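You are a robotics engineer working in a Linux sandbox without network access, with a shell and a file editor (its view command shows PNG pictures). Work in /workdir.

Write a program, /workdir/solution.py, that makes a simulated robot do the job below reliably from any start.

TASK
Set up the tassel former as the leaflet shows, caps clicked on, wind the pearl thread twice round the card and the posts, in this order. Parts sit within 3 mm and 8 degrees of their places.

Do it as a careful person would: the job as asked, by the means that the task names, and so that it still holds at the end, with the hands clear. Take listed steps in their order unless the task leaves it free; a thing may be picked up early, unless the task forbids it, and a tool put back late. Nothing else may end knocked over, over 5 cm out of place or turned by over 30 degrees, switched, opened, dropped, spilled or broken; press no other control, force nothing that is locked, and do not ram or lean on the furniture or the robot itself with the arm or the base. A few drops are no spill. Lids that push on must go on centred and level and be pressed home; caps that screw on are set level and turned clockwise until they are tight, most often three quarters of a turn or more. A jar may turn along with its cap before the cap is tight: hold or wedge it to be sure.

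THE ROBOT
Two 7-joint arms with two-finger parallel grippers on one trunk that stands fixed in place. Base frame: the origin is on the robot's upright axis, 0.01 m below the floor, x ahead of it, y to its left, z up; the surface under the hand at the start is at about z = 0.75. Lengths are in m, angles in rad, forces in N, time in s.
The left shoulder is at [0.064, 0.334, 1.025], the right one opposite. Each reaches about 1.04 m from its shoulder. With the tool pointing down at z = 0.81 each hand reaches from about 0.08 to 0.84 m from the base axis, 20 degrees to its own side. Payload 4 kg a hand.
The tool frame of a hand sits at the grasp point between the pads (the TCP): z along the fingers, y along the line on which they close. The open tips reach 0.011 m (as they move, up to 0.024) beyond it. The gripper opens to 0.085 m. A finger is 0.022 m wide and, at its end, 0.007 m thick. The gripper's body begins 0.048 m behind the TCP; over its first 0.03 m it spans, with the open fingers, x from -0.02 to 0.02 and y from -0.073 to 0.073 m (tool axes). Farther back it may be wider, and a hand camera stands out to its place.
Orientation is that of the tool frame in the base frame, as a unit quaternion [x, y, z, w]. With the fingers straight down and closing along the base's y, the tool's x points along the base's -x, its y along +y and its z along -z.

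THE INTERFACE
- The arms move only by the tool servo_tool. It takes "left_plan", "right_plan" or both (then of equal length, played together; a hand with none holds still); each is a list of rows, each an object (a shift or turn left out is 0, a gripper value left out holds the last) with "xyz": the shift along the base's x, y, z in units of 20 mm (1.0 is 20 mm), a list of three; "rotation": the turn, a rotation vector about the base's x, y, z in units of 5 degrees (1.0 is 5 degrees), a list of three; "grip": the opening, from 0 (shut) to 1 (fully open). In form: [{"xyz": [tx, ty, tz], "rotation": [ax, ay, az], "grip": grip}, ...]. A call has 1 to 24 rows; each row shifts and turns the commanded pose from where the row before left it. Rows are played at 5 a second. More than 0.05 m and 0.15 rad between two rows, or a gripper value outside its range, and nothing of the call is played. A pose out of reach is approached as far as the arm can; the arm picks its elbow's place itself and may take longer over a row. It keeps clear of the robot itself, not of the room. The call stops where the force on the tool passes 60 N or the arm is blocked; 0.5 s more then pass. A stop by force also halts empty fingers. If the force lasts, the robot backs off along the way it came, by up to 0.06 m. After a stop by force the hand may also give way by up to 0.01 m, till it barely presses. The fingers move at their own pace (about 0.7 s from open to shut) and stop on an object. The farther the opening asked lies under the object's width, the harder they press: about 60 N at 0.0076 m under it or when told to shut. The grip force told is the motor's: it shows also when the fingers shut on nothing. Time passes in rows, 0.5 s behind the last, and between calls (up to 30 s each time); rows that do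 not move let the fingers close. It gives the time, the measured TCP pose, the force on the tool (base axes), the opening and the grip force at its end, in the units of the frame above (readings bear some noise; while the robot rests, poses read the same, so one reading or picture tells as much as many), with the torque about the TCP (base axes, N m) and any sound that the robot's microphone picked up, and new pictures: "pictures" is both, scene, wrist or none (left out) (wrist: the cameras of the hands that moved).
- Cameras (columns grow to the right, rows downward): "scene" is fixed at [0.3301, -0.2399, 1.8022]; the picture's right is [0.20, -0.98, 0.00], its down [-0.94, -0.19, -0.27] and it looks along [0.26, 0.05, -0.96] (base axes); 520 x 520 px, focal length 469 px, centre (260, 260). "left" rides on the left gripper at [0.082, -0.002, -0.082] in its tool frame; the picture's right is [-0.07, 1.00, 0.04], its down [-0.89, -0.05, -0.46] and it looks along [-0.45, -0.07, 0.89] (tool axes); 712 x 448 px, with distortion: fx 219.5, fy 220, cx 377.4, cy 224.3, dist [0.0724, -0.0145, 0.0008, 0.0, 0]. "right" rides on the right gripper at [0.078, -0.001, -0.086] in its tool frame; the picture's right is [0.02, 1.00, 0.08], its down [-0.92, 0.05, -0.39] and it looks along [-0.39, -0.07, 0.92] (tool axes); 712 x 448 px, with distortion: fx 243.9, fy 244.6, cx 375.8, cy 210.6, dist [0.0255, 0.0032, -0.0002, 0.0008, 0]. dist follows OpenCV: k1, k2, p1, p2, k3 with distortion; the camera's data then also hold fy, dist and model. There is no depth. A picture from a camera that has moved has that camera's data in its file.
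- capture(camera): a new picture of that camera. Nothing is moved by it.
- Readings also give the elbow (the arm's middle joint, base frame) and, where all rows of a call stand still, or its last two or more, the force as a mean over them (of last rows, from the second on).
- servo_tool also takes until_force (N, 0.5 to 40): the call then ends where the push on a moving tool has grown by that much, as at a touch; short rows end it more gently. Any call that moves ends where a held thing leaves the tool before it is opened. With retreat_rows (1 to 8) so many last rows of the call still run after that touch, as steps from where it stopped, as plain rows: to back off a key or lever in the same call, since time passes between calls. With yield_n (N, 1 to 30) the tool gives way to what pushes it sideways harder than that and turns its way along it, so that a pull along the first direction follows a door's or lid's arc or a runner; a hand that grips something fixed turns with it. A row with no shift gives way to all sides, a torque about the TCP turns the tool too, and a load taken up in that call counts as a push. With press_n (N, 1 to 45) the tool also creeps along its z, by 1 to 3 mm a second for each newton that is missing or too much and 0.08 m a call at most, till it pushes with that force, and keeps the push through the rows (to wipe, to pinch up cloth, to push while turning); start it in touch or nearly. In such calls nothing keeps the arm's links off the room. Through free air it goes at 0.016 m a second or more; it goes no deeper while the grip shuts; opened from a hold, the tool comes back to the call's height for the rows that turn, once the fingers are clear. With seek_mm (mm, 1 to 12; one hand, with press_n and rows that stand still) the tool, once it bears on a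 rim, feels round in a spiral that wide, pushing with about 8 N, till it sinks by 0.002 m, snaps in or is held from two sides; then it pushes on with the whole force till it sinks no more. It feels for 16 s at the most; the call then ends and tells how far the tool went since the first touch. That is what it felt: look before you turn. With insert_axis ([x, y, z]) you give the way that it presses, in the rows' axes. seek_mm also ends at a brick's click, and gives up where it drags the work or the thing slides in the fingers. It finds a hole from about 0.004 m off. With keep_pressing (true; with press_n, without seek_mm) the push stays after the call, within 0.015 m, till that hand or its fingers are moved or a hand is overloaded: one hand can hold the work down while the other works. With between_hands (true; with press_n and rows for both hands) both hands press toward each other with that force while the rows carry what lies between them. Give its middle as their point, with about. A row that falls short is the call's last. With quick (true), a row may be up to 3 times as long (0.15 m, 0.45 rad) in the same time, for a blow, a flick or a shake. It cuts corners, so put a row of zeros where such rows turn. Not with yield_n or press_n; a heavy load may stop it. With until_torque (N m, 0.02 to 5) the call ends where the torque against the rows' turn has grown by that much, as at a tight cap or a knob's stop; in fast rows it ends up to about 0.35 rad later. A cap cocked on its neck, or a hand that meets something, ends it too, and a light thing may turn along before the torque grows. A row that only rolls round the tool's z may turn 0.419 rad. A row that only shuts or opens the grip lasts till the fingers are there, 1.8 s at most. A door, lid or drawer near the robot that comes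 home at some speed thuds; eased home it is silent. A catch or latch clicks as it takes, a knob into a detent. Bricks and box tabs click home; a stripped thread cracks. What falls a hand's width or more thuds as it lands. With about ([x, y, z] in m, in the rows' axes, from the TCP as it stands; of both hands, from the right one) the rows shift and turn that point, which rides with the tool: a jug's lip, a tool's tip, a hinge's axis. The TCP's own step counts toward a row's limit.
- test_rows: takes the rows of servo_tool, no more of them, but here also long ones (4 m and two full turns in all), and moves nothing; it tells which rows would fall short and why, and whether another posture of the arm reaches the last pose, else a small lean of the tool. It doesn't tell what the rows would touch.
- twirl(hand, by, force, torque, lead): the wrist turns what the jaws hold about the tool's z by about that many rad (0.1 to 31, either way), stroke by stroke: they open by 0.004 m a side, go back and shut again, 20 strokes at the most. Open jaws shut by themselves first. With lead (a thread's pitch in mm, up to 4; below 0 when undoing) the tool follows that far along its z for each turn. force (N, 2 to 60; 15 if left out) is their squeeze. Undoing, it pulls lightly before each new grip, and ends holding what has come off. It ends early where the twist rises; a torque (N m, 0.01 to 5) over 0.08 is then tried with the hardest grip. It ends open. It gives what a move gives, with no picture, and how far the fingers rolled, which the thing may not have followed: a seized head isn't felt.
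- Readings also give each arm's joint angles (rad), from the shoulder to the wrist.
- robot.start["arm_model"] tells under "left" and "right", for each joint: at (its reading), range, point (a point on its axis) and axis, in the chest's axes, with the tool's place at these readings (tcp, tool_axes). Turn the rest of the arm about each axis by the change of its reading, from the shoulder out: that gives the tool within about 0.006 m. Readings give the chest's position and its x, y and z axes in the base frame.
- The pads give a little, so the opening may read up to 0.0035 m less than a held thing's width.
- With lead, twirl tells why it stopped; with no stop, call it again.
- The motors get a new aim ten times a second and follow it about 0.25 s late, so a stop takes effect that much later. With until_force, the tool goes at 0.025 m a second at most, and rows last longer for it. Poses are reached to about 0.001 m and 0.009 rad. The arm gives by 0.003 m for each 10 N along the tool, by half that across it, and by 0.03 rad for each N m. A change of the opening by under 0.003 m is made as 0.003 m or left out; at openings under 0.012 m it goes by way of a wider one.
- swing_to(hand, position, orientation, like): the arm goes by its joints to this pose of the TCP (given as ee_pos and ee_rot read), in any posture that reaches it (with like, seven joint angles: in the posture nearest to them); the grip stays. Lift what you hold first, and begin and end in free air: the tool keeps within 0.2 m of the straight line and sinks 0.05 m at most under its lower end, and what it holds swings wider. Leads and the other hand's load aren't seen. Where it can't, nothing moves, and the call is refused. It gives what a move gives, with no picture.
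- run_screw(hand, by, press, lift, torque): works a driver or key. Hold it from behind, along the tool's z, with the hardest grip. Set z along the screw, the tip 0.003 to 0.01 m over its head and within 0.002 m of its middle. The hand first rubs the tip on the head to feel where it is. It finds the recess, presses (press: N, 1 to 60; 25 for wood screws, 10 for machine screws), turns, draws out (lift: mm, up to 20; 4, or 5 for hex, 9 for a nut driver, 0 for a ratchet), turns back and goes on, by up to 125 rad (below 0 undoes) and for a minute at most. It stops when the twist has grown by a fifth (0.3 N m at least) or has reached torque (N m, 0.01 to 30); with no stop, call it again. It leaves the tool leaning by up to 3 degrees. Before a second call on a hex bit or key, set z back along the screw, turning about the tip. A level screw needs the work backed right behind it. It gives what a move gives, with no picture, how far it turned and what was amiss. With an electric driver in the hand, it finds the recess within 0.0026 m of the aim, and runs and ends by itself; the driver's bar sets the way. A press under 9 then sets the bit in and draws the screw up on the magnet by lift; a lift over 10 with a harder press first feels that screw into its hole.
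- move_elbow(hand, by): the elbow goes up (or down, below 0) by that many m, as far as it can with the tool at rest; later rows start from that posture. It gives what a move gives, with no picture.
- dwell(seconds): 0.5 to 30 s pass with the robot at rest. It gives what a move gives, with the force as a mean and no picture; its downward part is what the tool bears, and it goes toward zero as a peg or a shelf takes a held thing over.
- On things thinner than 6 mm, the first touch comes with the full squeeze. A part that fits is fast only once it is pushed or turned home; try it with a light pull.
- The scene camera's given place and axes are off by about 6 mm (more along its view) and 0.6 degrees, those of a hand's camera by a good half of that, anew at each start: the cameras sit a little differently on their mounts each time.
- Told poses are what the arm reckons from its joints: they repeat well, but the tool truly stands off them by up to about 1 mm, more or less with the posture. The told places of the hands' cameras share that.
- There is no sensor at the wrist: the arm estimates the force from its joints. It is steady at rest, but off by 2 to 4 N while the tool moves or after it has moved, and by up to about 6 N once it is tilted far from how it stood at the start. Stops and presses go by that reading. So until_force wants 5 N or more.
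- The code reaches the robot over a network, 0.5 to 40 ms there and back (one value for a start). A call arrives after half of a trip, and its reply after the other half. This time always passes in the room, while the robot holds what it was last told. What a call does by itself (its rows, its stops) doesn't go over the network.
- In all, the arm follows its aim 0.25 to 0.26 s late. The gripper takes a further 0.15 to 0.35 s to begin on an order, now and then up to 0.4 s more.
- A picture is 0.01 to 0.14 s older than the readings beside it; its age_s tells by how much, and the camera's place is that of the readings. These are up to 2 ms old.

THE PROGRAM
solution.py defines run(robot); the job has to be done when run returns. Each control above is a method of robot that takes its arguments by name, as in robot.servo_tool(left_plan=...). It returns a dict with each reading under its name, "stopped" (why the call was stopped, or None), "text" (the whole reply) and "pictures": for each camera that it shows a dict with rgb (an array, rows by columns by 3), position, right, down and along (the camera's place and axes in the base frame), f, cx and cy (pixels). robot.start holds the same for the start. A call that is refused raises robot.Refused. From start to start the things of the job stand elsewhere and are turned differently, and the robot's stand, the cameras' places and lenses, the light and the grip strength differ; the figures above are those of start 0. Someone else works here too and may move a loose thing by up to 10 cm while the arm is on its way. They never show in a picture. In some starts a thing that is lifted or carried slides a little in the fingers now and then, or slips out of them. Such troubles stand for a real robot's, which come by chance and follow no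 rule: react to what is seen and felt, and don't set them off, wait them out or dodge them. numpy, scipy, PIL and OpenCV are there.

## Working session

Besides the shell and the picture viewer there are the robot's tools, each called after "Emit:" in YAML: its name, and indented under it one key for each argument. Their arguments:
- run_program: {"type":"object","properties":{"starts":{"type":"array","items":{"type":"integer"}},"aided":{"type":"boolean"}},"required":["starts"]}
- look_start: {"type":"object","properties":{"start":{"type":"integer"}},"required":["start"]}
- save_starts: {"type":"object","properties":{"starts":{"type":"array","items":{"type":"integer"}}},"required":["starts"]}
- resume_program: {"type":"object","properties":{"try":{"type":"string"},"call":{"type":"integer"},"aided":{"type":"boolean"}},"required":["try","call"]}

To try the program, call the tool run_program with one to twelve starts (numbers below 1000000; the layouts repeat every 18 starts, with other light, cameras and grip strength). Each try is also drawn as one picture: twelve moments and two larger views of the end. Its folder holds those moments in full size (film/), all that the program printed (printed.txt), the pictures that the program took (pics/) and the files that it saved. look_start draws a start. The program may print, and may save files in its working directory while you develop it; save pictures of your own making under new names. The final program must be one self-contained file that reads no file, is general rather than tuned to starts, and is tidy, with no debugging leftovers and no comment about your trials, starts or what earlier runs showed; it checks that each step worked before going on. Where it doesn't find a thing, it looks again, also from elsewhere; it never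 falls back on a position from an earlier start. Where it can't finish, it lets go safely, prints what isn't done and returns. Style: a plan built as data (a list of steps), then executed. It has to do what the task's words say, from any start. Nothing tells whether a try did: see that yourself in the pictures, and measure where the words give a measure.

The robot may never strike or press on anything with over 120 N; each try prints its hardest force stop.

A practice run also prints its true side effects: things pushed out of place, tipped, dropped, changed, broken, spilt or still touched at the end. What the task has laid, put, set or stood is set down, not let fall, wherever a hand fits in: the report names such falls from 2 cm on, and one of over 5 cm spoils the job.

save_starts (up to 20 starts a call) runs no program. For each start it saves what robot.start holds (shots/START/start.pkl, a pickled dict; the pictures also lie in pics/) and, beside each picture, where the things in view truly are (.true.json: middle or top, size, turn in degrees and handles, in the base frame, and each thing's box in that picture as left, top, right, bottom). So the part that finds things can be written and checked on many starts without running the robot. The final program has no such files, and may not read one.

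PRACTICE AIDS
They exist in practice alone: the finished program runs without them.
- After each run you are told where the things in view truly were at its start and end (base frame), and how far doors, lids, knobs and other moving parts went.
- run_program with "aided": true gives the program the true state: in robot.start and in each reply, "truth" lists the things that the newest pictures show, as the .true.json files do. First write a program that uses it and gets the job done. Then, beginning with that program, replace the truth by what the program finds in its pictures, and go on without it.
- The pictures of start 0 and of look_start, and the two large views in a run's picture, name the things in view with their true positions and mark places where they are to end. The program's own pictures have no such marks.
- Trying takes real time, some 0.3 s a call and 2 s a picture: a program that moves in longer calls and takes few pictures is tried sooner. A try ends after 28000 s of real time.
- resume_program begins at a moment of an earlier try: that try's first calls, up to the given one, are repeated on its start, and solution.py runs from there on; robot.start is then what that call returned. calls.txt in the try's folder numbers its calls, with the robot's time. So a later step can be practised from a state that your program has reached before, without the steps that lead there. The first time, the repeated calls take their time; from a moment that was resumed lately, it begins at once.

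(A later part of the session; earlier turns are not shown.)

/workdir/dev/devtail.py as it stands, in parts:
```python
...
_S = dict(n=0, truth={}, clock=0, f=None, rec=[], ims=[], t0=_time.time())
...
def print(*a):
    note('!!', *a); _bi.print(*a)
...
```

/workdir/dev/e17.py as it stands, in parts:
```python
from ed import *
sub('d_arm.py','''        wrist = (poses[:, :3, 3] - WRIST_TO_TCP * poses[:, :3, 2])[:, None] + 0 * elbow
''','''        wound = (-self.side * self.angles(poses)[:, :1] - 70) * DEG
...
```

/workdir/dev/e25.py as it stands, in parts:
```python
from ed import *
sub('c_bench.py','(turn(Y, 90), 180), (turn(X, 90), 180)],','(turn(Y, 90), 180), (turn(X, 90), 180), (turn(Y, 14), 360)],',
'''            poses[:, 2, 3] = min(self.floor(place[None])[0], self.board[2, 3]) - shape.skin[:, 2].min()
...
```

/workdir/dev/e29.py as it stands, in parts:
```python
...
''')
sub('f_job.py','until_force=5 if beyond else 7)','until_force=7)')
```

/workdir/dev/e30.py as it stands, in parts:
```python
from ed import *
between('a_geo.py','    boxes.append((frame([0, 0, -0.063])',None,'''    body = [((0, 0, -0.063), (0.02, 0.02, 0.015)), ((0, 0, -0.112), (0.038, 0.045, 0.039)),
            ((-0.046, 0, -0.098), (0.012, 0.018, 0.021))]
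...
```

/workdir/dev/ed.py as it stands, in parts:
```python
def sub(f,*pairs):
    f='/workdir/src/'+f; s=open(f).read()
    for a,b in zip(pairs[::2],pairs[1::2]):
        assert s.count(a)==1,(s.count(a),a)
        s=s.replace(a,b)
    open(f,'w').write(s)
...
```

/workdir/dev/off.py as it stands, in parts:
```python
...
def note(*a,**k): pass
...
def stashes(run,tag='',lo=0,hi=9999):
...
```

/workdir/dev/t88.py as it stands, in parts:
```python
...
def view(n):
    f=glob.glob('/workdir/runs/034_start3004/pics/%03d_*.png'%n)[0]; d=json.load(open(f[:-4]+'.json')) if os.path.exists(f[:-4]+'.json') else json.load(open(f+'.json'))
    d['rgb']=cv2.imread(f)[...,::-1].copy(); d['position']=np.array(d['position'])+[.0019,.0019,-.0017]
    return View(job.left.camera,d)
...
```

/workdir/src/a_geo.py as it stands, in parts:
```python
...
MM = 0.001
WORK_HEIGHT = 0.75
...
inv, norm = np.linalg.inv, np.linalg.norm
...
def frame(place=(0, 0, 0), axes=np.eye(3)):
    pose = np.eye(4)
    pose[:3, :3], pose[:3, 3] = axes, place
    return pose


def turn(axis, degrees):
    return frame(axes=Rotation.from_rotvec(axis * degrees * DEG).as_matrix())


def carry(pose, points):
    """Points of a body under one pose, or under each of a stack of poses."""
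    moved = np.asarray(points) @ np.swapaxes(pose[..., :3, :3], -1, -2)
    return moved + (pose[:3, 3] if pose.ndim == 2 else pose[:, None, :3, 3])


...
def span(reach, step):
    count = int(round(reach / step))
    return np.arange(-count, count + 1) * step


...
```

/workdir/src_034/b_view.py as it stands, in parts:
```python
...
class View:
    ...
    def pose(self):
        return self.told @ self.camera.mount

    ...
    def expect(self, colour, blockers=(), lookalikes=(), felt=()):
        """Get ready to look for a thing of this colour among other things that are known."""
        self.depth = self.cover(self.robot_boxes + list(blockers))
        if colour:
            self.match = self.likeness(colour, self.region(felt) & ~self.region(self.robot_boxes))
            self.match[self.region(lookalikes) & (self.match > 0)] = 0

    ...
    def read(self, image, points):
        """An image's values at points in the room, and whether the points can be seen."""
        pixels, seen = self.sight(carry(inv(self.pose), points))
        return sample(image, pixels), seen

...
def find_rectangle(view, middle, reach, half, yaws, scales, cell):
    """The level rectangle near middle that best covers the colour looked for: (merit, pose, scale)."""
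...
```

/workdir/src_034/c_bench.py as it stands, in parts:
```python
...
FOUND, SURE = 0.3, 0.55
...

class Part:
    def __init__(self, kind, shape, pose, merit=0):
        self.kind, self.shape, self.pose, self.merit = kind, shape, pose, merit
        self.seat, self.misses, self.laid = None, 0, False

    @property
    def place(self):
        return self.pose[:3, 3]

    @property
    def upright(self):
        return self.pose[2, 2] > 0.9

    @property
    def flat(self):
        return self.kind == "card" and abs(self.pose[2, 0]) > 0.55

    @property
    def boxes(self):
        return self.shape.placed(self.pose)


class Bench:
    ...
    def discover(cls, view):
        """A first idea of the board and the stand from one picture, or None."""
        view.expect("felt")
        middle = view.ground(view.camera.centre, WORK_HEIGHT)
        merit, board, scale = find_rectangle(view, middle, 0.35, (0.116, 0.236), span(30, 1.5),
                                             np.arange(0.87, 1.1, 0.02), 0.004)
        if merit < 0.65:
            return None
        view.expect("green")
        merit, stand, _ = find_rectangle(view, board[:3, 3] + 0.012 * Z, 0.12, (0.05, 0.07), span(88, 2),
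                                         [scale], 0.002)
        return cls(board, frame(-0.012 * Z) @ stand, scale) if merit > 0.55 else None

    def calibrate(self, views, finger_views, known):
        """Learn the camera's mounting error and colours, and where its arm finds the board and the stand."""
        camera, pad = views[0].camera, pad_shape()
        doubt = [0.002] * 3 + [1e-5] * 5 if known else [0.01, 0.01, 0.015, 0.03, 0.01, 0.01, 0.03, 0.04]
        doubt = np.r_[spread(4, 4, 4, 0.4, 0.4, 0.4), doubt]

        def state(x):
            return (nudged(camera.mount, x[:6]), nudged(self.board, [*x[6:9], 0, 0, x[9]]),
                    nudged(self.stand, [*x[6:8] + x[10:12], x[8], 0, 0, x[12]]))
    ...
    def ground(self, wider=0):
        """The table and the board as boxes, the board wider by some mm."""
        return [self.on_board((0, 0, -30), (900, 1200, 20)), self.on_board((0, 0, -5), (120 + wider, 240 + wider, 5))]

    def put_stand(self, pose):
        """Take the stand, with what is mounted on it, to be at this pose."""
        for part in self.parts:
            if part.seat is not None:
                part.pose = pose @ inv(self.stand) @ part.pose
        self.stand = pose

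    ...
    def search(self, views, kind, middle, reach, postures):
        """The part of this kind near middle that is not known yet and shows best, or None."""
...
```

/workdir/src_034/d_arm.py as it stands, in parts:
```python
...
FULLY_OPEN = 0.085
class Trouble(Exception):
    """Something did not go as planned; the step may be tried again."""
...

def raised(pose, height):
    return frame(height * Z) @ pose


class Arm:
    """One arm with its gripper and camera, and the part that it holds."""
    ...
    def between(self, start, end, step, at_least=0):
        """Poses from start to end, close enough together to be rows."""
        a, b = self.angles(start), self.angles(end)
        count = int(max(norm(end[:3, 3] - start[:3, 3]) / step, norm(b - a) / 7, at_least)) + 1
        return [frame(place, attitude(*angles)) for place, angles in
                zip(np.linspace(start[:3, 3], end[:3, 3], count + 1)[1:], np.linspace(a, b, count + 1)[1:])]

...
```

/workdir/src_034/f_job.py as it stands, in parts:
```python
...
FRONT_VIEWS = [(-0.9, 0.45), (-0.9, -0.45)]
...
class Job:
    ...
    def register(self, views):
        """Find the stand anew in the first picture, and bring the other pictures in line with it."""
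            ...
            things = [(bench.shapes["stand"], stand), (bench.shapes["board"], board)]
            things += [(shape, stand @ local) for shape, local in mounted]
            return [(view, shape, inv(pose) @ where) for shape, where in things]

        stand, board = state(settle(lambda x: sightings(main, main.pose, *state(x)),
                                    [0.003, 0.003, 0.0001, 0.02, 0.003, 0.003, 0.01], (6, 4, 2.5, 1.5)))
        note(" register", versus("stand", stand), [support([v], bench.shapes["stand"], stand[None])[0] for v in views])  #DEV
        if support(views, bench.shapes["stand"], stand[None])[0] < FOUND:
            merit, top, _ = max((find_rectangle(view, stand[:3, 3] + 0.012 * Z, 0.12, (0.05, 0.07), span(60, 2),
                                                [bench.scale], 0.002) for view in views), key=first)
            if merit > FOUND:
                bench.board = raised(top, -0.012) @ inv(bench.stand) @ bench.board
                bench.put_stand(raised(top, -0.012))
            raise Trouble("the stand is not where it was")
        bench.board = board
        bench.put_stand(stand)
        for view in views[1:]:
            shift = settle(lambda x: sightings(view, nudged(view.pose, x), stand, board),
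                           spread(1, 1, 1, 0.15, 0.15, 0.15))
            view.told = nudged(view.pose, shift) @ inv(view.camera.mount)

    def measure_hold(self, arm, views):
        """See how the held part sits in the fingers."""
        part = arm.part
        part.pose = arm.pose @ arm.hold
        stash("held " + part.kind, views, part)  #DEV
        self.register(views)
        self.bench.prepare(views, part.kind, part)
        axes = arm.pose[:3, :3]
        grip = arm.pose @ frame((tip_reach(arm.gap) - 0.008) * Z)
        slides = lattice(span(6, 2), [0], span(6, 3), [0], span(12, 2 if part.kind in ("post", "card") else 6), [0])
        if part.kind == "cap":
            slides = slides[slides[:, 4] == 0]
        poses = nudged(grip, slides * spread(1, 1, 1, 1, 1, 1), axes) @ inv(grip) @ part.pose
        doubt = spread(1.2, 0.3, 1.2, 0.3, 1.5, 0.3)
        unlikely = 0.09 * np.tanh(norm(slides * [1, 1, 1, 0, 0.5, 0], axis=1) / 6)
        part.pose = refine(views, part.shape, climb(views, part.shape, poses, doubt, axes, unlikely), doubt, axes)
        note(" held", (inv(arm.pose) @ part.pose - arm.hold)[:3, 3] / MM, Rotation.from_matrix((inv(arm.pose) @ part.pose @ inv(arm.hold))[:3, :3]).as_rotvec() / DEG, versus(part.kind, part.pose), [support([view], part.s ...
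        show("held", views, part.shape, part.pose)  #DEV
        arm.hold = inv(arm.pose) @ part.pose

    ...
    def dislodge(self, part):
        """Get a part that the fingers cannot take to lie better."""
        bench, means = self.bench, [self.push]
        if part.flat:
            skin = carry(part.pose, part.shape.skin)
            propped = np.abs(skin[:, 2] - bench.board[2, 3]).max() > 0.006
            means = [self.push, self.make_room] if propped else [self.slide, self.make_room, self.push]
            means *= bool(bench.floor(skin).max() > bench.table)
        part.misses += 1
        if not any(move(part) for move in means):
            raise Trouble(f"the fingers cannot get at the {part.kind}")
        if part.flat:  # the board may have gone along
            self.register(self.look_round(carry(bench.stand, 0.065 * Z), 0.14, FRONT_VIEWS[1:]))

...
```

```bash
cd /workdir/dev; cat > e32.py <<'E'
from ed import *
sub('c_bench.py','''class Part:
''','''def find_board(view, middle, reach, scales, blockers=()):
    view.expect("felt", blockers)
    return find_rectangle(view, middle, reach, (0.116, 0.236), span(30, 1.5), scales, 0.004)


def find_stand(view, middle, reach, scale, blockers=()):
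    view.expect("green", blockers)
    merit, top, _ = find_rectangle(view, middle + 0.012 * Z, reach, (0.05, 0.07), span(88, 2), [scale], 0.002)
    return merit, raised(top, -0.012)


class Part:
''')
between('c_bench.py','''        view.expect("felt")
''','    def calibrate','''        middle = view.ground(view.camera.centre, WORK_HEIGHT)
        merit, board, scale = find_board(view, middle, 0.35, np.arange(0.87, 1.1, 0.02))
        if merit < 0.65:
            return None
        merit, stand = find_stand(view, board[:3, 3], 0.12, scale)
        return cls(board, stand, scale) if merit > SURE else None

    def rediscover(self, views):
        """Find the board and the stand again, either of which may have been moved."""
        boards = [find_board(view, self.board[:3, 3], 0.1, [self.scale], self.leaflet) for view in views]
        merit, stand = max((find_stand(view, self.stand[:3, 3], 0.16, self.scale, self.leaflet) for view in views),
                           key=first)
        if merit > FOUND:
            self.board = max(boards, key=first)[1]
            self.put_stand(stand)

''')
between('f_job.py','            merit, top, _ = max((find_rectangle','            raise Trouble("the stand is not where','''            bench.rediscover(views)
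''')
sub('f_job.py','''        if part.flat:  # the board may have gone along
            self.register(''','''        self.register(''','''        """Get a part that the fingers cannot take to lie better."""''','''        """Get a part that the fingers cannot take to lie better; then look whether the stand went along."""''')
sub('d_arm.py','''def raised(pose, height):
    return frame(height * Z) @ pose


''','')
sub('a_geo.py','''def carry(pose, points):''','''def raised(pose, height):
    return frame(height * Z) @ pose


def carry(pose, points):''')
E
python3 e32.py; cat > t89.py <<'E'
from off import *
rng=np.random.default_rng(0)
for run in sys.argv[1:]:
  out=[]
  for tag in ('seated','held'):
    for i,(s,job,V,part) in enumerate(stashes(run,tag)):
        if i%2: continue
        if tag=='seated' and i%4==0: V=V[1:]
        b=job.bench; B,S=b.board.copy(),b.stand.copy()
        d=frame(np.r_[rng.uniform(-.04,.04),rng.uniform(-.09,.09),0])
        b.put_stand(d@S@turn(Z,rng.uniform(-10,10)))
        if rng.random()<.5: b.board=d@B
        n=0
        for _ in range(3):
            try: job.register(V); break
            except Trouble: n+=1
        out.append('%s%d:%d b%.0f s%.0f'%(tag[0],len(V),n,norm((b.board-B)[:3,3])/MM,norm((b.stand-S)[:3,3])/MM))
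  print(run,' | '.join(out),flush=True)
E
(python3 t89.py 035_3004 021_132 021_134 > /tmp/a.txt &); python3 t89.py 035_3006 021_133 021_135; sleep 15; cat /tmp/a.txt
```

```text
035_3006 s1:1 b6 s1 | s2:1 b5 s0 | s1:1 b3 s1 | s2:1 b1 s1 | h2:1 b0 s1 | h2:1 b1 s0 | h2:1 b1 s0 | h2:1 b0 s1 | h2:1 b0 s0 | h2:1 b0 s0
021_133 s1:1 b6 s0 | s2:1 b0 s0 | s1:1 b1 s1 | s2:1 b1 s0 | h2:1 b1 s0 | h2:1 b0 s0 | h2:1 b0 s1 | h2:1 b1 s0
021_135 s1:1 b6 s0 | s2:1 b1 s1 | s1:1 b0 s1 | s2:1 b0 s0 | h2:1 b0 s0 | h2:1 b0 s1 | h2:1 b0 s0 | h2:1 b0 s1
035_3004 s1:1 b5 s0 | s2:1 b1 s1 | s1:1 b6 s1 | s2:1 b1 s0 | h2:1 b1 s1 | h2:1 b0 s0 | h2:1 b0 s0 | h2:1 b0 s0 | h2:1 b6 s0
021_132 s1:1 b0 s0 | s2:1 b1 s1 | s1:1 b1 s1 | s2:1 b0 s0 | h2:1 b1 s0 | h2:1 b1 s0 | h2:1 b1 s1 | h2:1 b0 s1
021_134 s1:1 b0 s0 | s2:1 b0 s0 | s1:1 b0 s0 | s2:1 b0 s1 | h2:1 b1 s0 | h2:1 b0 s1 | h2:1 b1 s0 | h2:1 b1 s1
```

```bash
cd /workdir/dev; python3 - <<'E'
from ed import *
sub('f_job.py','0.14, FRONT_VIEWS[1:]))','0.14, FRONT_VIEWS[::-1]))')
E
cat > stress.py <<'E'

_call = Arm.call
_KINDS = dict(post=1, collar=1, cap=1, bead=0.6, card=0)
def _call2(arm, control, **kw):
    rows, part = kw.get(arm.name + '_plan'), arm.part
    if rows and part and 'until_force' not in kw and 'xyz' in rows[0] and arm.holding:
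        b = _S['job'].bench; rng = _S.setdefault('rng', np.random.default_rng(int(1e7 * b.scale)))
        key = (part.kind, sum(p.kind == part.kind and p.seat is not None for p in b.parts), part.kind == 'bead' and arm.name)
        total = 1.4 if key[2] == 'right' else dict(post=0.05).get(part.kind, 0.13) + norm((part.place - b.stand[:3, 3])[:2])
        left = _S.setdefault('left', {})
        left.setdefault(key, rng.uniform(0.03, total) if rng.random() < _KINDS[part.kind] else np.inf)
        for i, row in enumerate(rows):
            left[key] -= norm(row['xyz']) * 0.02
            if left[key] < 0:
                left[key] = np.inf
                _call(arm, control, **{arm.name + '_plan': rows[:i] + [dict(r, grip=min(1, (arm.width + 0.012) / FULLY_OPEN)) for r in rows[i:i + 3]]})
                _call(arm, control, **{arm.name + '_plan': [{'grip': min(1, (arm.width + 0.02) / FULLY_OPEN)}]})
                note('TEST: fingers opened on purpose', part.kind, carry(inv(b.stand), arm.pose[:3, 3]) / MM)
                return _call(arm, control, **{arm.name + '_plan': [{'grip': max(arm.width - 0.005, 0) / FULLY_OPEN}]})
    return _call(arm, control, **kw)
Arm.call = _call2
def print(*a):
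    note('!!', *a)
    if 'slipped' not in str(a): _bi.print(*a)
E
python3 build.py stress.py
```

```text
(no output)
```

Emit:
run_program:
  starts: [200,201,202,203,204,205,206,207]
  aided: true

```text
start 200: the program ran to its end; ended at 661 s after 262 calls; force stops 0; side effects: none; picture: runs/039_start200/film.png
truly, at the start (base frame, m): grooved post middle [0.673, -0.264, 0.8], turned 86.0 degrees; post collar middle [0.58, 0.04, 0.749], turned 84.0 degrees; grooved post middle [0.669, -0.325, 0.8], turned 86.0 degrees; post collar middle [0.487, -0.022, 0.739], turned -68.0 degrees; laminate former card middle [0.602, -0.29, 0.781], turned -94.0 degrees; red post cap middle [0.531, -0.11, 0.751], turned 33.0 degrees; red post cap middle [0.525, -0.412, 0.742], turned 81.0 degrees; pearl thread middle [0.761, 0.244, 0.737]; card top [0.631, -0.083, 0.817], turned 79.0 degrees; maroon winding board middle [0.616, -0.133, 0.747], turned -94.0 degrees; winding stand middle [0.625, -0.11, 0.76], turned -101.0 degrees; teal end bead middle [0.657, 0.332, 0.743], turned 125.0 degrees; pink kurti middle [0.599, -0.666, 0.765], its own corners (two of the hem, then the upper outer ends) [[0.599, -0.586, 0.735], [0.603, -0.659, 0.735], [0.497, -0.708, 0.735], [0.679, -0.616, 0.735]], the middle of its top edge [0.57, -0.748, 0.739], 20% lying open; former leaflet middle [0.859, -0.174, 0.866], turned -94.0 degrees
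truly, at the end (base frame, m): grooved post middle [0.707, -0.157, 0.751], turned 80.0 degrees; post collar middle [0.58, 0.04, 0.749], turned 84.0 degrees; grooved post middle [0.62, -0.138, 0.815], turned 79.0 degrees; post collar middle [0.487, -0.022, 0.739], turned -68.0 degrees; laminate former card middle [0.603, -0.29, 0.781], turned -94.0 degrees; red post cap middle [0.531, -0.11, 0.751], turned 33.0 degrees; red post cap middle [0.525, -0.412, 0.742], turned 81.0 degrees; pearl thread middle [0.761, 0.244, 0.737]; card top [0.631, -0.083, 0.817], turned 79.0 degrees; teal end bead middle [0.657, 0.332, 0.743], turned 125.0 degrees; pink kurti middle [0.599, -0.666, 0.765], its own corners (two of the hem, then the upper outer ends) [[0.599, -0.586, 0.735], [0.603, -0.659, 0.735], [0.497, -0.708, 0.735], [0.679, -0.616, 0.735]], the middle of its top edge [0.57, -0.748, 0.739], 20% lying open; maroon winding board middle [0.616, -0.133, 0.747], turned -94.0 degrees
left post in its socket: there is no free way for the left hand
left post in its socket: there is no free way for the left hand
left post in its socket: there is no free way for the left hand
left post in its socket: there is no free way for the left hand
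left post in its socket: there is no free way for the left hand
Not done: left post in its socket; collar on the right post; collar on the left post; card in the grooves; cap clicked on the right post; cap clicked on the left post; thread wound twice round the finished former

start 201: the program ran to its end; ended at 1445 s after 615 calls; force stops 0; side effects: none; picture: runs/039_start201/film.png
truly, at the start (base frame, m): grooved post middle [0.669, -0.257, 0.801], turned 85.0 degrees; post collar middle [0.499, 0.167, 0.739], turned 23.0 degrees; grooved post middle [0.684, -0.296, 0.801], turned 92.0 degrees; post collar middle [0.515, -0.059, 0.749], turned 172.0 degrees; laminate former card middle [0.612, -0.268, 0.781], turned -88.0 degrees; red post cap middle [0.629, -0.348, 0.742], turned -136.0 degrees; red post cap middle [0.538, -0.332, 0.751], turned 15.0 degrees; pearl thread middle [0.704, 0.316, 0.737]; card top [0.613, -0.091, 0.817], turned 94.0 degrees; winding stand middle [0.615, -0.119, 0.76], turned -86.0 degrees; maroon winding board middle [0.609, -0.108, 0.747], turned -88.0 degrees; teal end bead middle [0.617, 0.376, 0.743], turned 97.0 degrees; pink kurti middle [0.65, -0.64, 0.765], its own corners (two of the hem, then the upper outer ends) [[0.642, -0.561, 0.735], [0.653, -0.632, 0.735], [0.554, -0.693, 0.734], [0.725, -0.582, 0.734]], the middle of its top edge [0.631, -0.724, 0.738], 20% lying open; reel holder middle [0.812, 0.24, 0.756], turned -92.0 degrees
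truly, at the end (base frame, m): grooved post middle [0.613, -0.091, 0.816], turned -85.0 degrees; post collar middle [0.618, -0.147, 0.783], turned -87.0 degrees; grooved post middle [0.618, -0.147, 0.816], turned 95.0 degrees; post collar middle [0.614, -0.091, 0.783], turned 94.0 degrees; laminate former card middle [0.616, -0.119, 0.827], turned -85.0 degrees; red post cap middle [0.618, -0.146, 0.875], turned -135.0 degrees; red post cap middle [0.613, -0.091, 0.875], turned 33.0 degrees; pearl thread middle [0.688, -0.022, 0.767]; card top [0.613, -0.091, 0.817], turned 95.0 degrees; pink kurti middle [0.65, -0.64, 0.765], its own corners (two of the hem, then the upper outer ends) [[0.642, -0.561, 0.735], [0.653, -0.632, 0.735], [0.554, -0.693, 0.734], [0.725, -0.582, 0.734]], the middle of its top edge [0.631, -0.724, 0.738], 20% lying open; teal end bead middle [0.579, -0.213, 0.751], turned 88.0 degrees; winding stand middle [0.616, -0.119, 0.76], turned -85.0 degrees
The former is set up and the thread is wound twice round it.

start 202: the program ran to its end; ended at 1056 s after 468 calls; force stops 0; side effects: none; picture: runs/039_start202/film.png
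truly, at the start (base frame, m): grooved post middle [0.78, -0.223, 0.81], turned 94.0 degrees; post collar middle [0.668, 0.102, 0.756], turned 102.0 degrees; grooved post middle [0.763, -0.299, 0.81], turned 77.0 degrees; post collar middle [0.619, -0.188, 0.756], turned -172.0 degrees; laminate former card middle [0.711, -0.261, 0.79], turned -86.0 degrees; red post cap middle [0.568, -0.143, 0.749], turned -53.0 degrees; red post cap middle [0.638, -0.115, 0.759], turned -67.0 degrees; pearl thread middle [0.779, 0.268, 0.744]; card top [0.707, -0.051, 0.827], turned 108.0 degrees; teal end bead middle [0.671, 0.353, 0.75], turned 85.0 degrees
truly, at the end (base frame, m): grooved post middle [0.708, -0.051, 0.825], turned 108.0 degrees; post collar middle [0.708, -0.051, 0.792], turned 108.0 degrees; grooved post middle [0.726, -0.106, 0.825], turned 108.0 degrees; post collar middle [0.725, -0.107, 0.792], turned 107.0 degrees; laminate former card middle [0.716, -0.079, 0.837], turned -72.0 degrees; red post cap middle [0.726, -0.106, 0.886], turned -12.0 degrees; red post cap middle [0.708, -0.052, 0.886], turned -89.0 degrees; pearl thread middle [0.769, 0.017, 0.776]; card top [0.707, -0.051, 0.827], turned 108.0 degrees; pink kurti middle [0.761, -0.626, 0.772], its own corners (two of the hem, then the upper outer ends) [[0.75, -0.548, 0.742], [0.764, -0.619, 0.742], [0.667, -0.683, 0.741], [0.834, -0.566, 0.741]], the middle of its top edge [0.745, -0.712, 0.745], 20% lying open; teal end bead middle [0.683, -0.179, 0.758], turned -10.0 degrees
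The former is set up and the thread is wound twice round it.

start 203: the program ran to its end; ended at 577 s after 234 calls; force stops 0; side effects: none; picture: runs/039_start203/film.png
truly, at the start (base frame, m): grooved post middle [0.721, -0.301, 0.814], turned 102.0 degrees; post collar middle [0.572, 0.047, 0.759], turned 112.0 degrees; grooved post middle [0.685, -0.402, 0.814], turned 84.0 degrees; post collar middle [0.586, -0.015, 0.761], turned -67.0 degrees; laminate former card middle [0.643, -0.354, 0.794], turned -97.0 degrees; red post cap middle [0.528, -0.463, 0.754], turned 84.0 degrees; red post cap middle [0.546, -0.073, 0.754], turned 60.0 degrees; pearl thread middle [0.913, 0.178, 0.748]; card top [0.688, -0.172, 0.831], turned 73.0 degrees; winding stand middle [0.679, -0.2, 0.772], turned -107.0 degrees; maroon winding board middle [0.665, -0.191, 0.759], turned -97.0 degrees
truly, at the end (base frame, m): grooved post middle [0.8, -0.186, 0.759], turned 28.0 degrees; post collar middle [0.572, 0.047, 0.759], turned 112.0 degrees; grooved post middle [0.671, -0.228, 0.83], turned 73.0 degrees; post collar middle [0.586, -0.015, 0.761], turned -67.0 degrees; laminate former card middle [0.643, -0.354, 0.794], turned -97.0 degrees; red post cap middle [0.528, -0.463, 0.754], turned 84.0 degrees; red post cap middle [0.546, -0.073, 0.754], turned 60.0 degrees; pearl thread middle [0.913, 0.178, 0.748]; card top [0.688, -0.172, 0.831], turned 73.0 degrees; pink kurti middle [0.622, -0.722, 0.777], its own corners (two of the hem, then the upper outer ends) [[0.627, -0.643, 0.746], [0.627, -0.716, 0.746], [0.519, -0.76, 0.746], [0.705, -0.677, 0.746]], the middle of its top edge [0.59, -0.803, 0.75], 20% lying open; winding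 stand middle [0.679, -0.2, 0.772], turned -107.0 degrees; maroon winding board middle [0.665, -0.191, 0.759], turned -97.0 degrees; teal end bead middle [0.833, 0.348, 0.754], turned 64.0 degrees
left post in its socket: there is no free way for the left hand
left post in its socket: there is no free way for the left hand
left post in its socket: there is no free way for the left hand
left post in its socket: there is no free way for the left hand
left post in its socket: there is no free way for the left hand
Not done: left post in its socket; collar on the right post; collar on the left post; card in the grooves; cap clicked on the right post; cap clicked on the left post; thread wound twice round the finished former

start 204: the program ran to its end; ended at 1684 s after 639 calls; force stops 0; side effects: none; picture: runs/039_start204/film.png
truly, at the start (base frame, m): grooved post middle [0.704, -0.286, 0.806], turned 74.0 degrees; post collar middle [0.678, 0.093, 0.751], turned 139.0 degrees; grooved post middle [0.727, -0.344, 0.806], turned 89.0 degrees; post collar middle [0.53, -0.288, 0.75], turned -67.0 degrees; laminate former card middle [0.658, -0.312, 0.787], turned -91.0 degrees; red post cap middle [0.595, -0.183, 0.757], turned 62.0 degrees; red post cap middle [0.686, -0.405, 0.748], turned 171.0 degrees; pearl thread middle [0.726, 0.164, 0.743]; card top [0.688, -0.124, 0.823], turned 88.0 degrees; winding stand middle [0.687, -0.152, 0.766], turned -92.0 degrees; maroon winding board middle [0.665, -0.151, 0.752], turned -91.0 degrees; pink kurti middle [0.671, -0.685, 0.771], its own corners (two of the hem, then the upper outer ends) [[0.668, -0.605, 0.741], [0.675, -0.678, 0.74], [0.571, -0.732, 0.74], [0.749, -0.632, 0.74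]], the middle of its top edge [0.646, -0.768, 0.744], 20% lying open; teal end bead middle [0.634, 0.253, 0.749], turned 129.0 degrees
truly, at the end (base frame, m): grooved post middle [0.689, -0.123, 0.822], turned -92.0 degrees; post collar middle [0.683, -0.119, 0.873], turned 98.0 degrees; grooved post middle [0.686, -0.18, 0.822], turned -92.0 degrees; post collar middle [0.687, -0.181, 0.789], turned -92.0 degrees; laminate former card middle [0.658, -0.312, 0.787], turned -91.0 degrees; red post cap middle [0.595, -0.183, 0.757], turned 62.0 degrees; red post cap middle [0.686, -0.405, 0.748], turned 171.0 degrees; pearl thread middle [0.726, 0.164, 0.743]; card top [0.688, -0.123, 0.823], turned 88.0 degrees; teal end bead middle [0.633, 0.253, 0.749], turned 128.0 degrees; pink kurti middle [0.671, -0.685, 0.771], its own corners (two of the hem, then the upper outer ends) [[0.668, -0.605, 0.741], [0.675, -0.678, 0.74], [0.571, -0.732, 0.74], [0.749, -0.632, 0.74]], the middle of its top edge [0.646, -0.768, 0.744], 20% lying open; maroon winding board middle [0.665, -0.151, 0.752], turned -91.0 degrees; winding stand middle [0.687, -0.152, 0.766], turned -92.0 degrees
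left post in its socket: the fingers did not get the post properly
collar on the left post: no loose collar is to be seen
collar on the left post: no loose collar is to be seen
collar on the left post: no loose collar is to be seen
collar on the left post: no loose collar is to be seen
collar on the left post: no loose collar is to be seen
collar on the left post: no loose collar is to be seen
Not done: collar on the left post; card in the grooves; cap clicked on the right post; cap clicked on the left post; thread wound twice round the finished former

start 205: the program ran to its end; ended at 1375 s after 616 calls; force stops 0; side effects: none; picture: runs/039_start205/film.png
truly, at the start (base frame, m): grooved post middle [0.729, -0.201, 0.811], turned 89.0 degrees; post collar middle [0.571, -0.165, 0.761], turned -65.0 degrees; grooved post middle [0.735, -0.234, 0.811], turned 100.0 degrees; post collar middle [0.58, 0.187, 0.751], turned -98.0 degrees; laminate former card middle [0.661, -0.231, 0.792], turned -91.0 degrees; red post cap middle [0.728, -0.391, 0.754], turned -98.0 degrees; red post cap middle [0.643, -0.355, 0.754], turned -3.0 degrees; pearl thread middle [0.779, 0.29, 0.749]; card top [0.666, -0.064, 0.828], turned 95.0 degrees; teal end bead middle [0.601, 0.337, 0.755], turned 128.0 degrees; maroon winding board middle [0.666, -0.074, 0.759], turned -91.0 degrees; winding stand middle [0.669, -0.092, 0.772], turned -85.0 degrees
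truly, at the end (base frame, m): grooved post middle [0.671, -0.119, 0.826], turned 95.0 degrees; post collar middle [0.671, -0.119, 0.794], turned -85.0 degrees; grooved post middle [0.666, -0.064, 0.826], turned 95.0 degrees; post collar middle [0.667, -0.064, 0.794], turned -85.0 degrees; laminate former card middle [0.669, -0.091, 0.837], turned -84.0 degrees; red post cap middle [0.671, -0.119, 0.884], turned -10.0 degrees; pearl thread middle [0.779, 0.29, 0.749]; card top [0.666, -0.064, 0.828], turned 95.0 degrees; teal end bead middle [0.601, 0.337, 0.755], turned 128.0 degrees; pink kurti middle [0.727, -0.63, 0.777], its own corners (two of the hem, then the upper outer ends) [[0.717, -0.552, 0.747], [0.73, -0.623, 0.747], [0.632, -0.686, 0.747], [0.8, -0.571, 0.747]], the middle of its top edge [0.71, -0.716, 0.751], 20% lying open
cap clicked on the left post: the cap is not where it was
cap clicked on the left post: no loose cap is to be seen
cap clicked on the left post: no loose cap is to be seen
cap clicked on the left post: no loose cap is to be seen
cap clicked on the left post: the cap is not where it was
cap clicked on the left post: no loose cap is to be seen
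Not done: cap clicked on the left post; thread wound twice round the finished former

start 206: the program ran to its end; ended at 1353 s after 635 calls; force stops 0; side effects: fm cap1 was dropped, not set down; picture: runs/039_start206/film.png
truly, at the start (base frame, m): grooved post middle [0.708, -0.287, 0.816], turned 89.0 degrees; post collar middle [0.576, 0.067, 0.762], turned -109.0 degrees; grooved post middle [0.711, -0.351, 0.816], turned 92.0 degrees; post collar middle [0.511, -0.232, 0.76], turned -75.0 degrees; laminate former card middle [0.637, -0.322, 0.796], turned -88.0 degrees; red post cap middle [0.526, -0.348, 0.765], turned 157.0 degrees; red post cap middle [0.527, -0.141, 0.765], turned -152.0 degrees; pearl thread middle [0.726, 0.211, 0.751]; card top [0.625, -0.129, 0.833], turned 94.0 degrees; teal end bead middle [0.625, 0.259, 0.756], turned 2.0 degrees; winding stand middle [0.626, -0.159, 0.774], turned -86.0 degrees; maroon winding board middle [0.634, -0.156, 0.76], turned -88.0 degrees
truly, at the end (base frame, m): grooved post middle [0.738, -0.287, 0.772], turned 88.0 degrees; post collar middle [0.624, -0.13, 0.798], turned -87.0 degrees; grooved post middle [0.624, -0.13, 0.832], turned 93.0 degrees; post collar middle [0.627, -0.188, 0.798], turned -87.0 degrees; laminate former card middle [0.625, -0.159, 0.843], turned -88.0 degrees; red post cap middle [0.615, -0.291, 0.768], turned 163.0 degrees; red post cap middle [0.624, -0.27, 0.765], turned 37.0 degrees; pearl thread middle [0.726, 0.211, 0.751]; card top [0.624, -0.13, 0.833], turned 93.0 degrees; teal end bead middle [0.625, 0.259, 0.756], turned 2.0 degrees; pink kurti middle [0.675, -0.688, 0.778], its own corners (two of the hem, then the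 upper outer ends) [[0.667, -0.609, 0.748], [0.678, -0.681, 0.747], [0.578, -0.741, 0.747], [0.749, -0.63, 0.747]], the middle of its top edge [0.655, -0.773, 0.751], 20% lying open; winding stand middle [0.626, -0.159, 0.774], turned -87.0 degrees; maroon winding board middle [0.634, -0.156, 0.76], turned -88.0 degrees
right post in its socket: the post does not go into its place
left post in its socket: the post is not where it was
cap clicked on the right post: the fingers met something on their way to the cap
cap clicked on the right post: the fingers met something on their way to the cap
cap clicked on the right post: the fingers met something on their way to the cap
Not done: cap clicked on the right post; cap clicked on the left post; thread wound twice round the finished former

start 207: the program ran to its end; ended at 3165 s after 1370 calls; force stops 0; side effects: none; picture: runs/039_start207/film.png
truly, at the start (base frame, m): grooved post middle [0.699, -0.367, 0.803], turned 92.0 degrees; post collar middle [0.573, 0.049, 0.74], turned 78.0 degrees; grooved post middle [0.701, -0.431, 0.803], turned 92.0 degrees; post collar middle [0.493, -0.194, 0.746], turned 8.0 degrees; laminate former card middle [0.628, -0.401, 0.783], turned -88.0 degrees; red post cap middle [0.561, -0.488, 0.743], turned 156.0 degrees; red post cap middle [0.498, -0.331, 0.743], turned -2.0 degrees; pearl thread middle [0.682, 0.109, 0.739]; card top [0.614, -0.217, 0.82], turned 102.0 degrees; teal end bead middle [0.533, 0.159, 0.742], turned 143.0 degrees; winding stand middle [0.62, -0.245, 0.762], turned -78.0 degrees; maroon winding board middle [0.626, -0.237, 0.748], turned -88.0 degrees; black spacer middle [0.739, 0.042, 1.397], turned -88.0 degrees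; pink kurti middle [0.661, -0.769, 0.766], its own corners (two of the hem, then the upper outer ends) [[0.654, -0.69, 0.736], [0.664, -0.762, 0.735], [0.564, -0.821, 0.735], [0.736, -0.712, 0.735]], the middle of its top edge [0.64, -0.853, 0.739], 20% lying open
truly, at the end (base frame, m): grooved post middle [0.614, -0.216, 0.819], turned -78.0 degrees; post collar middle [0.614, -0.217, 0.785], turned -78.0 degrees; grooved post middle [0.626, -0.273, 0.819], turned 102.0 degrees; post collar middle [0.626, -0.274, 0.785], turned -78.0 degrees; laminate former card middle [0.62, -0.244, 0.83], turned -77.0 degrees; red post cap middle [0.462, -0.437, 0.745], turned -32.0 degrees; red post cap middle [0.626, -0.273, 0.879], turned 53.0 degrees; pearl thread middle [0.682, 0.109, 0.739]; card top [0.614, -0.216, 0.82], turned 102.0 degrees; winding stand middle [0.62, -0.245, 0.762], turned -78.0 degrees; teal end bead middle [0.533, 0.159, 0.742], turned 143.0 degrees; maroon winding board middle [0.627, -0.237, 0.748], turned -88.0 degrees; pink kurti middle [0.661, -0.769, 0.766], its own corners (two of the hem, then the upper outer ends) [[0.654, -0.69, 0.736], [0.664, -0.762, 0.735], [0.564, -0.821, 0.735], [0.736, -0.712, 0.735]], the middle of its top edge [0.64, -0.853, 0.739], 20% lying open
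cap clicked on the left post: the cap does not come to lie as needed
cap clicked on the left post: the cap does not come to lie as needed
cap clicked on the left post: the cap does not come to lie as needed
cap clicked on the left post: the cap does not come to lie as needed
cap clicked on the left post: the cap does not come to lie as needed
Not done: cap clicked on the left post; thread wound twice round the finished former
```

```bash
cd /workdir/dev; cat > lg.py <<'E'
# lg.py run [from-step-regex] [maxlines] : compact log
import sys,re
L=open('/workdir/runs/%s/log.txt'%sys.argv[1].replace('_','_start')).read().splitlines()
i=next(i for i,l in enumerate(L) if '==' in l and re.search(sys.argv[2],l))
L=[l[:135] for l in L[i:] if not re.search(r' (register|watch|over|gap|touch|heard/stop) ',l)]
print('\n'.join(L[int(sys.argv[4]) if len(sys.argv)>4 else 0:int(sys.argv[3])]))
E
grep -c TEST ../runs/039*/log.txt | tr '\n' ' '; echo; python3 lg.py 039_200 "left post" 14;  python3 lg.py 039_203 "left post" 14; python3 lg.py 039_204 "collar on the left" 12; python3 lg.py 039_205 "cap.*left" 22
```

```text
../runs/039_start200/log.txt:2 ../runs/039_start201/log.txt:7 ../runs/039_start202/log.txt:7 ../runs/039_start203/log.txt:2 ../runs/039_start204/log.txt:3 ../runs/039_start205/log.txt:5 ../runs/039_start206/log.txt:5 ../runs/039_start207/log.txt:6 
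#81 == left post in its socket
#88 hunt post [0.94 0.54 0.39 0.35 0.18 0.04] <2.1 2.6 -1.5 y87 t90/90>
#92 inspect post [0.65 1.04] <1.1 2.0 0.6 y-78 t90/90>
#92  plan True left 5.1 [-97.5 55.0 1.34] -34.8 27.2 0
#101 !! left post in its socket: there is no free way for the left hand
#117  SEATED post <11.8 55.9 0.8 y-0 t1/0> [0.21 -0.34 1.42] [-0.46]
#121 inspect post [0.64 1.04] <0.4 2.7 0.9 y-78 t90/90>
#121  plan True left 5.1 [-97.6 50.0 1.63] -39.7 27.2 0
#130 TEST: fingers opened on purpose post [82.6 12.8 54.2]
#131 !! left post in its socket: the post slipped out of the fingers
#142  SEATED post <12.4 56.8 -0.6 y-1 t2/0> [1.03 0.53 0.05] [-0.46]
#148 hunt post [0.66 1.03 0.53 0.52 0.14 0.10] <0.8 2.4 0.4 y-34 t89/90>
#152 inspect post [0.62 1.02] <0.4 2.1 0.8 y-88 t90/90>
#152  plan True left 5.0 [-97.3 55.0 1.63] -35.0 27.2 0
#85 == left post in its socket
#91 hunt post [0.68 0.54 0.52 0.42 -0.03 -0.06] <0.5 -0.2 -1.6 y0 t83/84>
#96 inspect post [0.72 0.46] <0.6 -0.6 -0.5 y0 t83/84>
#96  plan True left 4.8 [-62.0 40.0 -5.0] -43.0 31.7 0
#103 !! left post in its socket: there is no free way for the left hand
#115  SEATED post <14.7 54.5 -1.8 y-1 t2/0> [-2.5 -1.48 -0.63] [-0.39]
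#120 inspect post [0.72 0.41] <0.7 0.2 -0.7 y-1 t83/84>
#120  plan True left 5.1 [-62.0 40.0 -3.7] -43.5 31.7 0
#127 !! left post in its socket: there is no free way for the left hand
#140  SEATED post <14.6 55.1 -2.1 y-1 t1/0> [-2.6 -0.50 -0.85] [-0.39]
#145 inspect post [0.72 0.38] <0.5 -0.1 0.5 y-0 t84/84>
#145  plan True left 5.1 [-62.1 40.0 -5.4] -43.5 31.7 0
#152 !! left post in its socket: there is no free way for the left hand
#164  SEATED post <14.8 55.5 -2.1 y-1 t1/0> [-1.90 -1.33 -0.70] [-0.42]
#405 == collar on the left post
#411 hunt collar [0.25 0.18 0.04 0.13 0.13 0.10] None
#427 hunt collar [0.22 0.26 0.17 0.23 0.18 0.16] None
#437 hunt collar [0.23 0.19 0.24 0.18 0.18 0.16] None
#444 hunt collar [0.23 0.23 0.23 0.21 0.21 0.13] None
#444 !! collar on the left post: no loose collar is to be seen
#448  SEATED collar <6.0 -3.9 -1.4 y-10 t0/48> [0.06 -0.00 83.4] [0.00]
#464 hunt collar [0.22 0.26 0.24 0.21 0.20 0.17] None
#475 hunt collar [0.19 0.23 0.21 0.18 0.18 0.17] None
#482 hunt collar [0.26 0.25 0.24 0.24 0.21 0.13] None
#482 !! collar on the left post: no loose collar is to be seen
#486  SEATED collar <6.0 -3.8 -0.2 y-10 t0/48> [-0.10 0.00 84.6] [0.00]
#358 == cap clicked on the left post
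#364 hunt cap [] None
#379 hunt cap [] None
#389 hunt cap [] None
#396 hunt cap [0.34 0.56 0.50 0.38 0.37 0.35] <-200.5 56.6 -1.6 y-0 t87/84>
#402 inspect cap [0.49 0.53 0.44 0.52 0.40] <-200.1 55.4 -3.0 y0 t154/84>
#402  search [0.25 0.17 0.21 0.26 0.20] None
#402 !! cap clicked on the left post: the cap is not where it was
#408  SEATED cap <-4.5 53.9 -0.0 y-0 t1/0> [0.41 -1.34 1.98] [-0.39]
#414 hunt cap [0.51 0.43 0.44 0.48 0.47 0.43] None
#428 hunt cap [] None
#439 hunt cap [] None
#446 hunt cap [0.50 0.50 0.55 0.57 0.56 0.55] None
#446 !! cap clicked on the left post: no loose cap is to be seen
#450  SEATED cap <-4.2 54.0 -0.6 y-0 t1/0> [0.54 -1.33 1.38] [-0.37]
#465 hunt cap [] None
#476 hunt cap [] None
#483 hunt cap [0.48 0.54 0.51 0.56 0.53 0.51] None
#483 !! cap clicked on the left post: no loose cap is to be seen
#488  SEATED cap <-4.1 54.7 -0.8 y-0 t1/0> [0.59 -0.54 1.18] [-0.37]
#503 hunt cap [] None
#514 hunt cap [] None
```

```bash
cd /workdir/dev; python3 lg.py 039_206 "cap.*right" 32;  python3 lg.py 039_207 "cap.*left" 26
```

```text
#455 == cap clicked on the right post
#463 inspect cap [1.04 0.90 0.84 0.89 0.85] <0.2 -0.8 -1.3 y0 t0/0>
#463  plan True right 0.93 [13.5 20.0 -0.35] 20.1 37.8 0
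#470 TEST: fingers opened on purpose cap [-97.3 23.0 114.4]
#471 !! cap clicked on the right post: the cap slipped out of the fingers
#478  SEATED cap <98.6 -47.0 123.8 y0 t0/0> [-0.12 0.42 -1.95] [-0.44]
#487 inspect cap [1.00 0.88 0.86 0.87 0.84] <-1.0 -0.2 -1.9 y-0 t5/0>
#487  plan True right 0.98 [18.9 15.0 -4.4] 13.8 37.8 0
#496  held [0.39 -0.03 0.56] [-0.13 -1.59 -0.00] <-0.5 -0.2 -2.1 y-0 t2/4> [0.86 0.32]
#498  lower [0 0] 6 left -1.59 entry 8.9 [0.22 0.09] [1.80 -1.80 2.4]
#503  press False [0.25 0.40 -17.9] [0.20 -1.60 0.90] None
#506  press False [0.65 -0.70 -21.3] [1.00 -1.90 12.2] None
#509  press False [2.9 -0.20 -22.1] [3.3 -4.2 28.5] None
#519  SEATED cap <10.0 102.4 120.9 y-0 t1/90> [-1.45 1.86 -1.74] [-0.39]
#525 hunt cap [1.00 1.00 0.86 1.00 0.93 0.81] <-0.2 0.1 -1.3 y0 t2/0>
#532 inspect cap [1.05 0.91 0.90 0.89 0.90] <-0.6 0.0 -1.4 y0 t3/0>
#532  plan True right 0.94 [-30.2 15.0 -0.00] 18.1 37.8 0
#542  held [-0.50 -0.05 0.77] [0.06 1.64 -0.27] <0.2 -0.2 -1.6 y0 t2/3> [0.90 0.30]
#544  lower [0 0] 6 left -1.31 entry 8.9 [-0.04 -0.27] [-0.90 -2.9 4.6]
#549  press False [-0.40 -0.34 -18.6] [-0.30 -1.60 1.20] None
#552  press False [1.50 -0.14 -21.4] [1.70 -2.5 11.6] None
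#555  press False [2.9 0.36 -21.9] [1.30 -4.5 26.9] None
#565  SEATED cap <0.5 82.2 123.5 y0 t2/180> [-2.0 0.77 -2.2] [-0.38]
#571 hunt cap [1.12 1.11 0.95 1.10 1.07 0.90] <0.8 0.2 0.8 y0 t152/180>
#577 inspect cap [0.80 0.80 0.95 1.04 1.12] <-0.3 -0.6 -0.4 y0 t179/180>
#577  plan False right 8.9 [106.9 55.0 0.01] -35.5 37.8 0
#581 !! cap clicked on the right post: the fingers met something on their way to the cap
#594  SEATED cap <0.4 82.2 123.3 y0 t1/180> [-2.1 0.65 -2.3] [-0.39]
#600 inspect cap [0.80 0.82 0.89 1.09 1.13] <-0.5 -0.1 -0.6 y0 t179/180>
#600  plan False right 9.2 [115.9 45.0 -0.28] -46.1 37.8 0
#604 !! cap clicked on the right post: the fingers met something on their way to the cap
#617  SEATED cap <3.0 81.9 122.5 y0 t1/180> [0.31 0.60 -3.2] [-0.41]
#387 == cap clicked on the left post
#393 hunt cap [1.25 1.24 1.13 1.24 1.15 1.11] <1.8 -0.3 0.3 y0 t149/180>
#399 inspect cap [0.85 0.87 1.22 1.16 1.17] <0.0 0.5 0.2 y0 t171/180>
#399  plan False right 8.4 [47.0 -20.0 0.00] 60.8 37.5 0
#407 TEST: fingers opened on purpose cap [-63.9 -198.8 69.6]
#408 !! cap clicked on the left post: the cap slipped out of the fingers
#418  SEATED cap <-10.9 55.8 0.6 y0 t1/0> [0.96 -0.73 1.98] [-0.41]
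#424 hunt cap [1.00 0.82 0.81 0.87 0.81 0.78] <-0.9 0.4 1.0 y-0 t105/90>
#431 inspect cap [0.85 1.05 0.72 0.68 0.69] <0.2 -0.7 -0.3 y-0 t86/90>
#431  push right [-26.5 -168.3 11.8] [91.6 35.0] [1.48 -52.0 0.00] 12.0
#437  pushed [1.82 -46.4 4.8] [-0.10 -0.90 0.10]
#451 inspect cap [0.96 0.89 1.31 1.27 1.26] <-0.2 0.2 0.3 y-0 t156/161>
#451  plan False right 8.0 [72.8 -20.0 6.0] 46.9 37.5 0
#472 inspect cap [0.74 1.01 0.68 0.67 0.67] <-1.0 -0.7 -0.7 y0 t94/90>
#472  plan False right 20.3 [80.7 15.0 0.01] 18.5 37.5 0
#490 inspect cap [0.72 1.01 0.65 0.63 0.65] <-0.5 -1.1 -0.8 y0 t96/90>
#490  plan False right 20.3 [63.2 10.0 0.01] 15.9 37.5 0
#508 inspect cap [0.72 1.00 0.65 0.65 0.64] <-0.1 -0.2 -0.6 y0 t95/90>
#508  plan False right 20.3 [60.1 15.0 0.00] 20.1 37.5 0
#526 inspect cap [0.73 1.00 0.64 0.62 0.64] <-0.9 -0.5 -0.7 y0 t93/90>
#526  plan False right 20.2 [59.4 15.0 0.00] 17.7 37.5 0
#544 inspect cap [0.72 1.00 0.60 0.63 0.65] <-0.1 -0.1 -0.7 y0 t94/90>
#544  plan False right 20.3 [60.7 15.0 0.00] 18.9 37.5 0
#562 inspect cap [0.72 0.99 0.64 0.65 0.64] <-0.2 -0.3 -0.7 y0 t94/90>
#562  plan False right 20.3 [61.7 15.0 0.01] 18.5 37.5 0
#580 inspect cap [0.72 0.98 0.61 0.64 0.64] <-1.0 -0.2 -0.4 y0 t95/90>
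```

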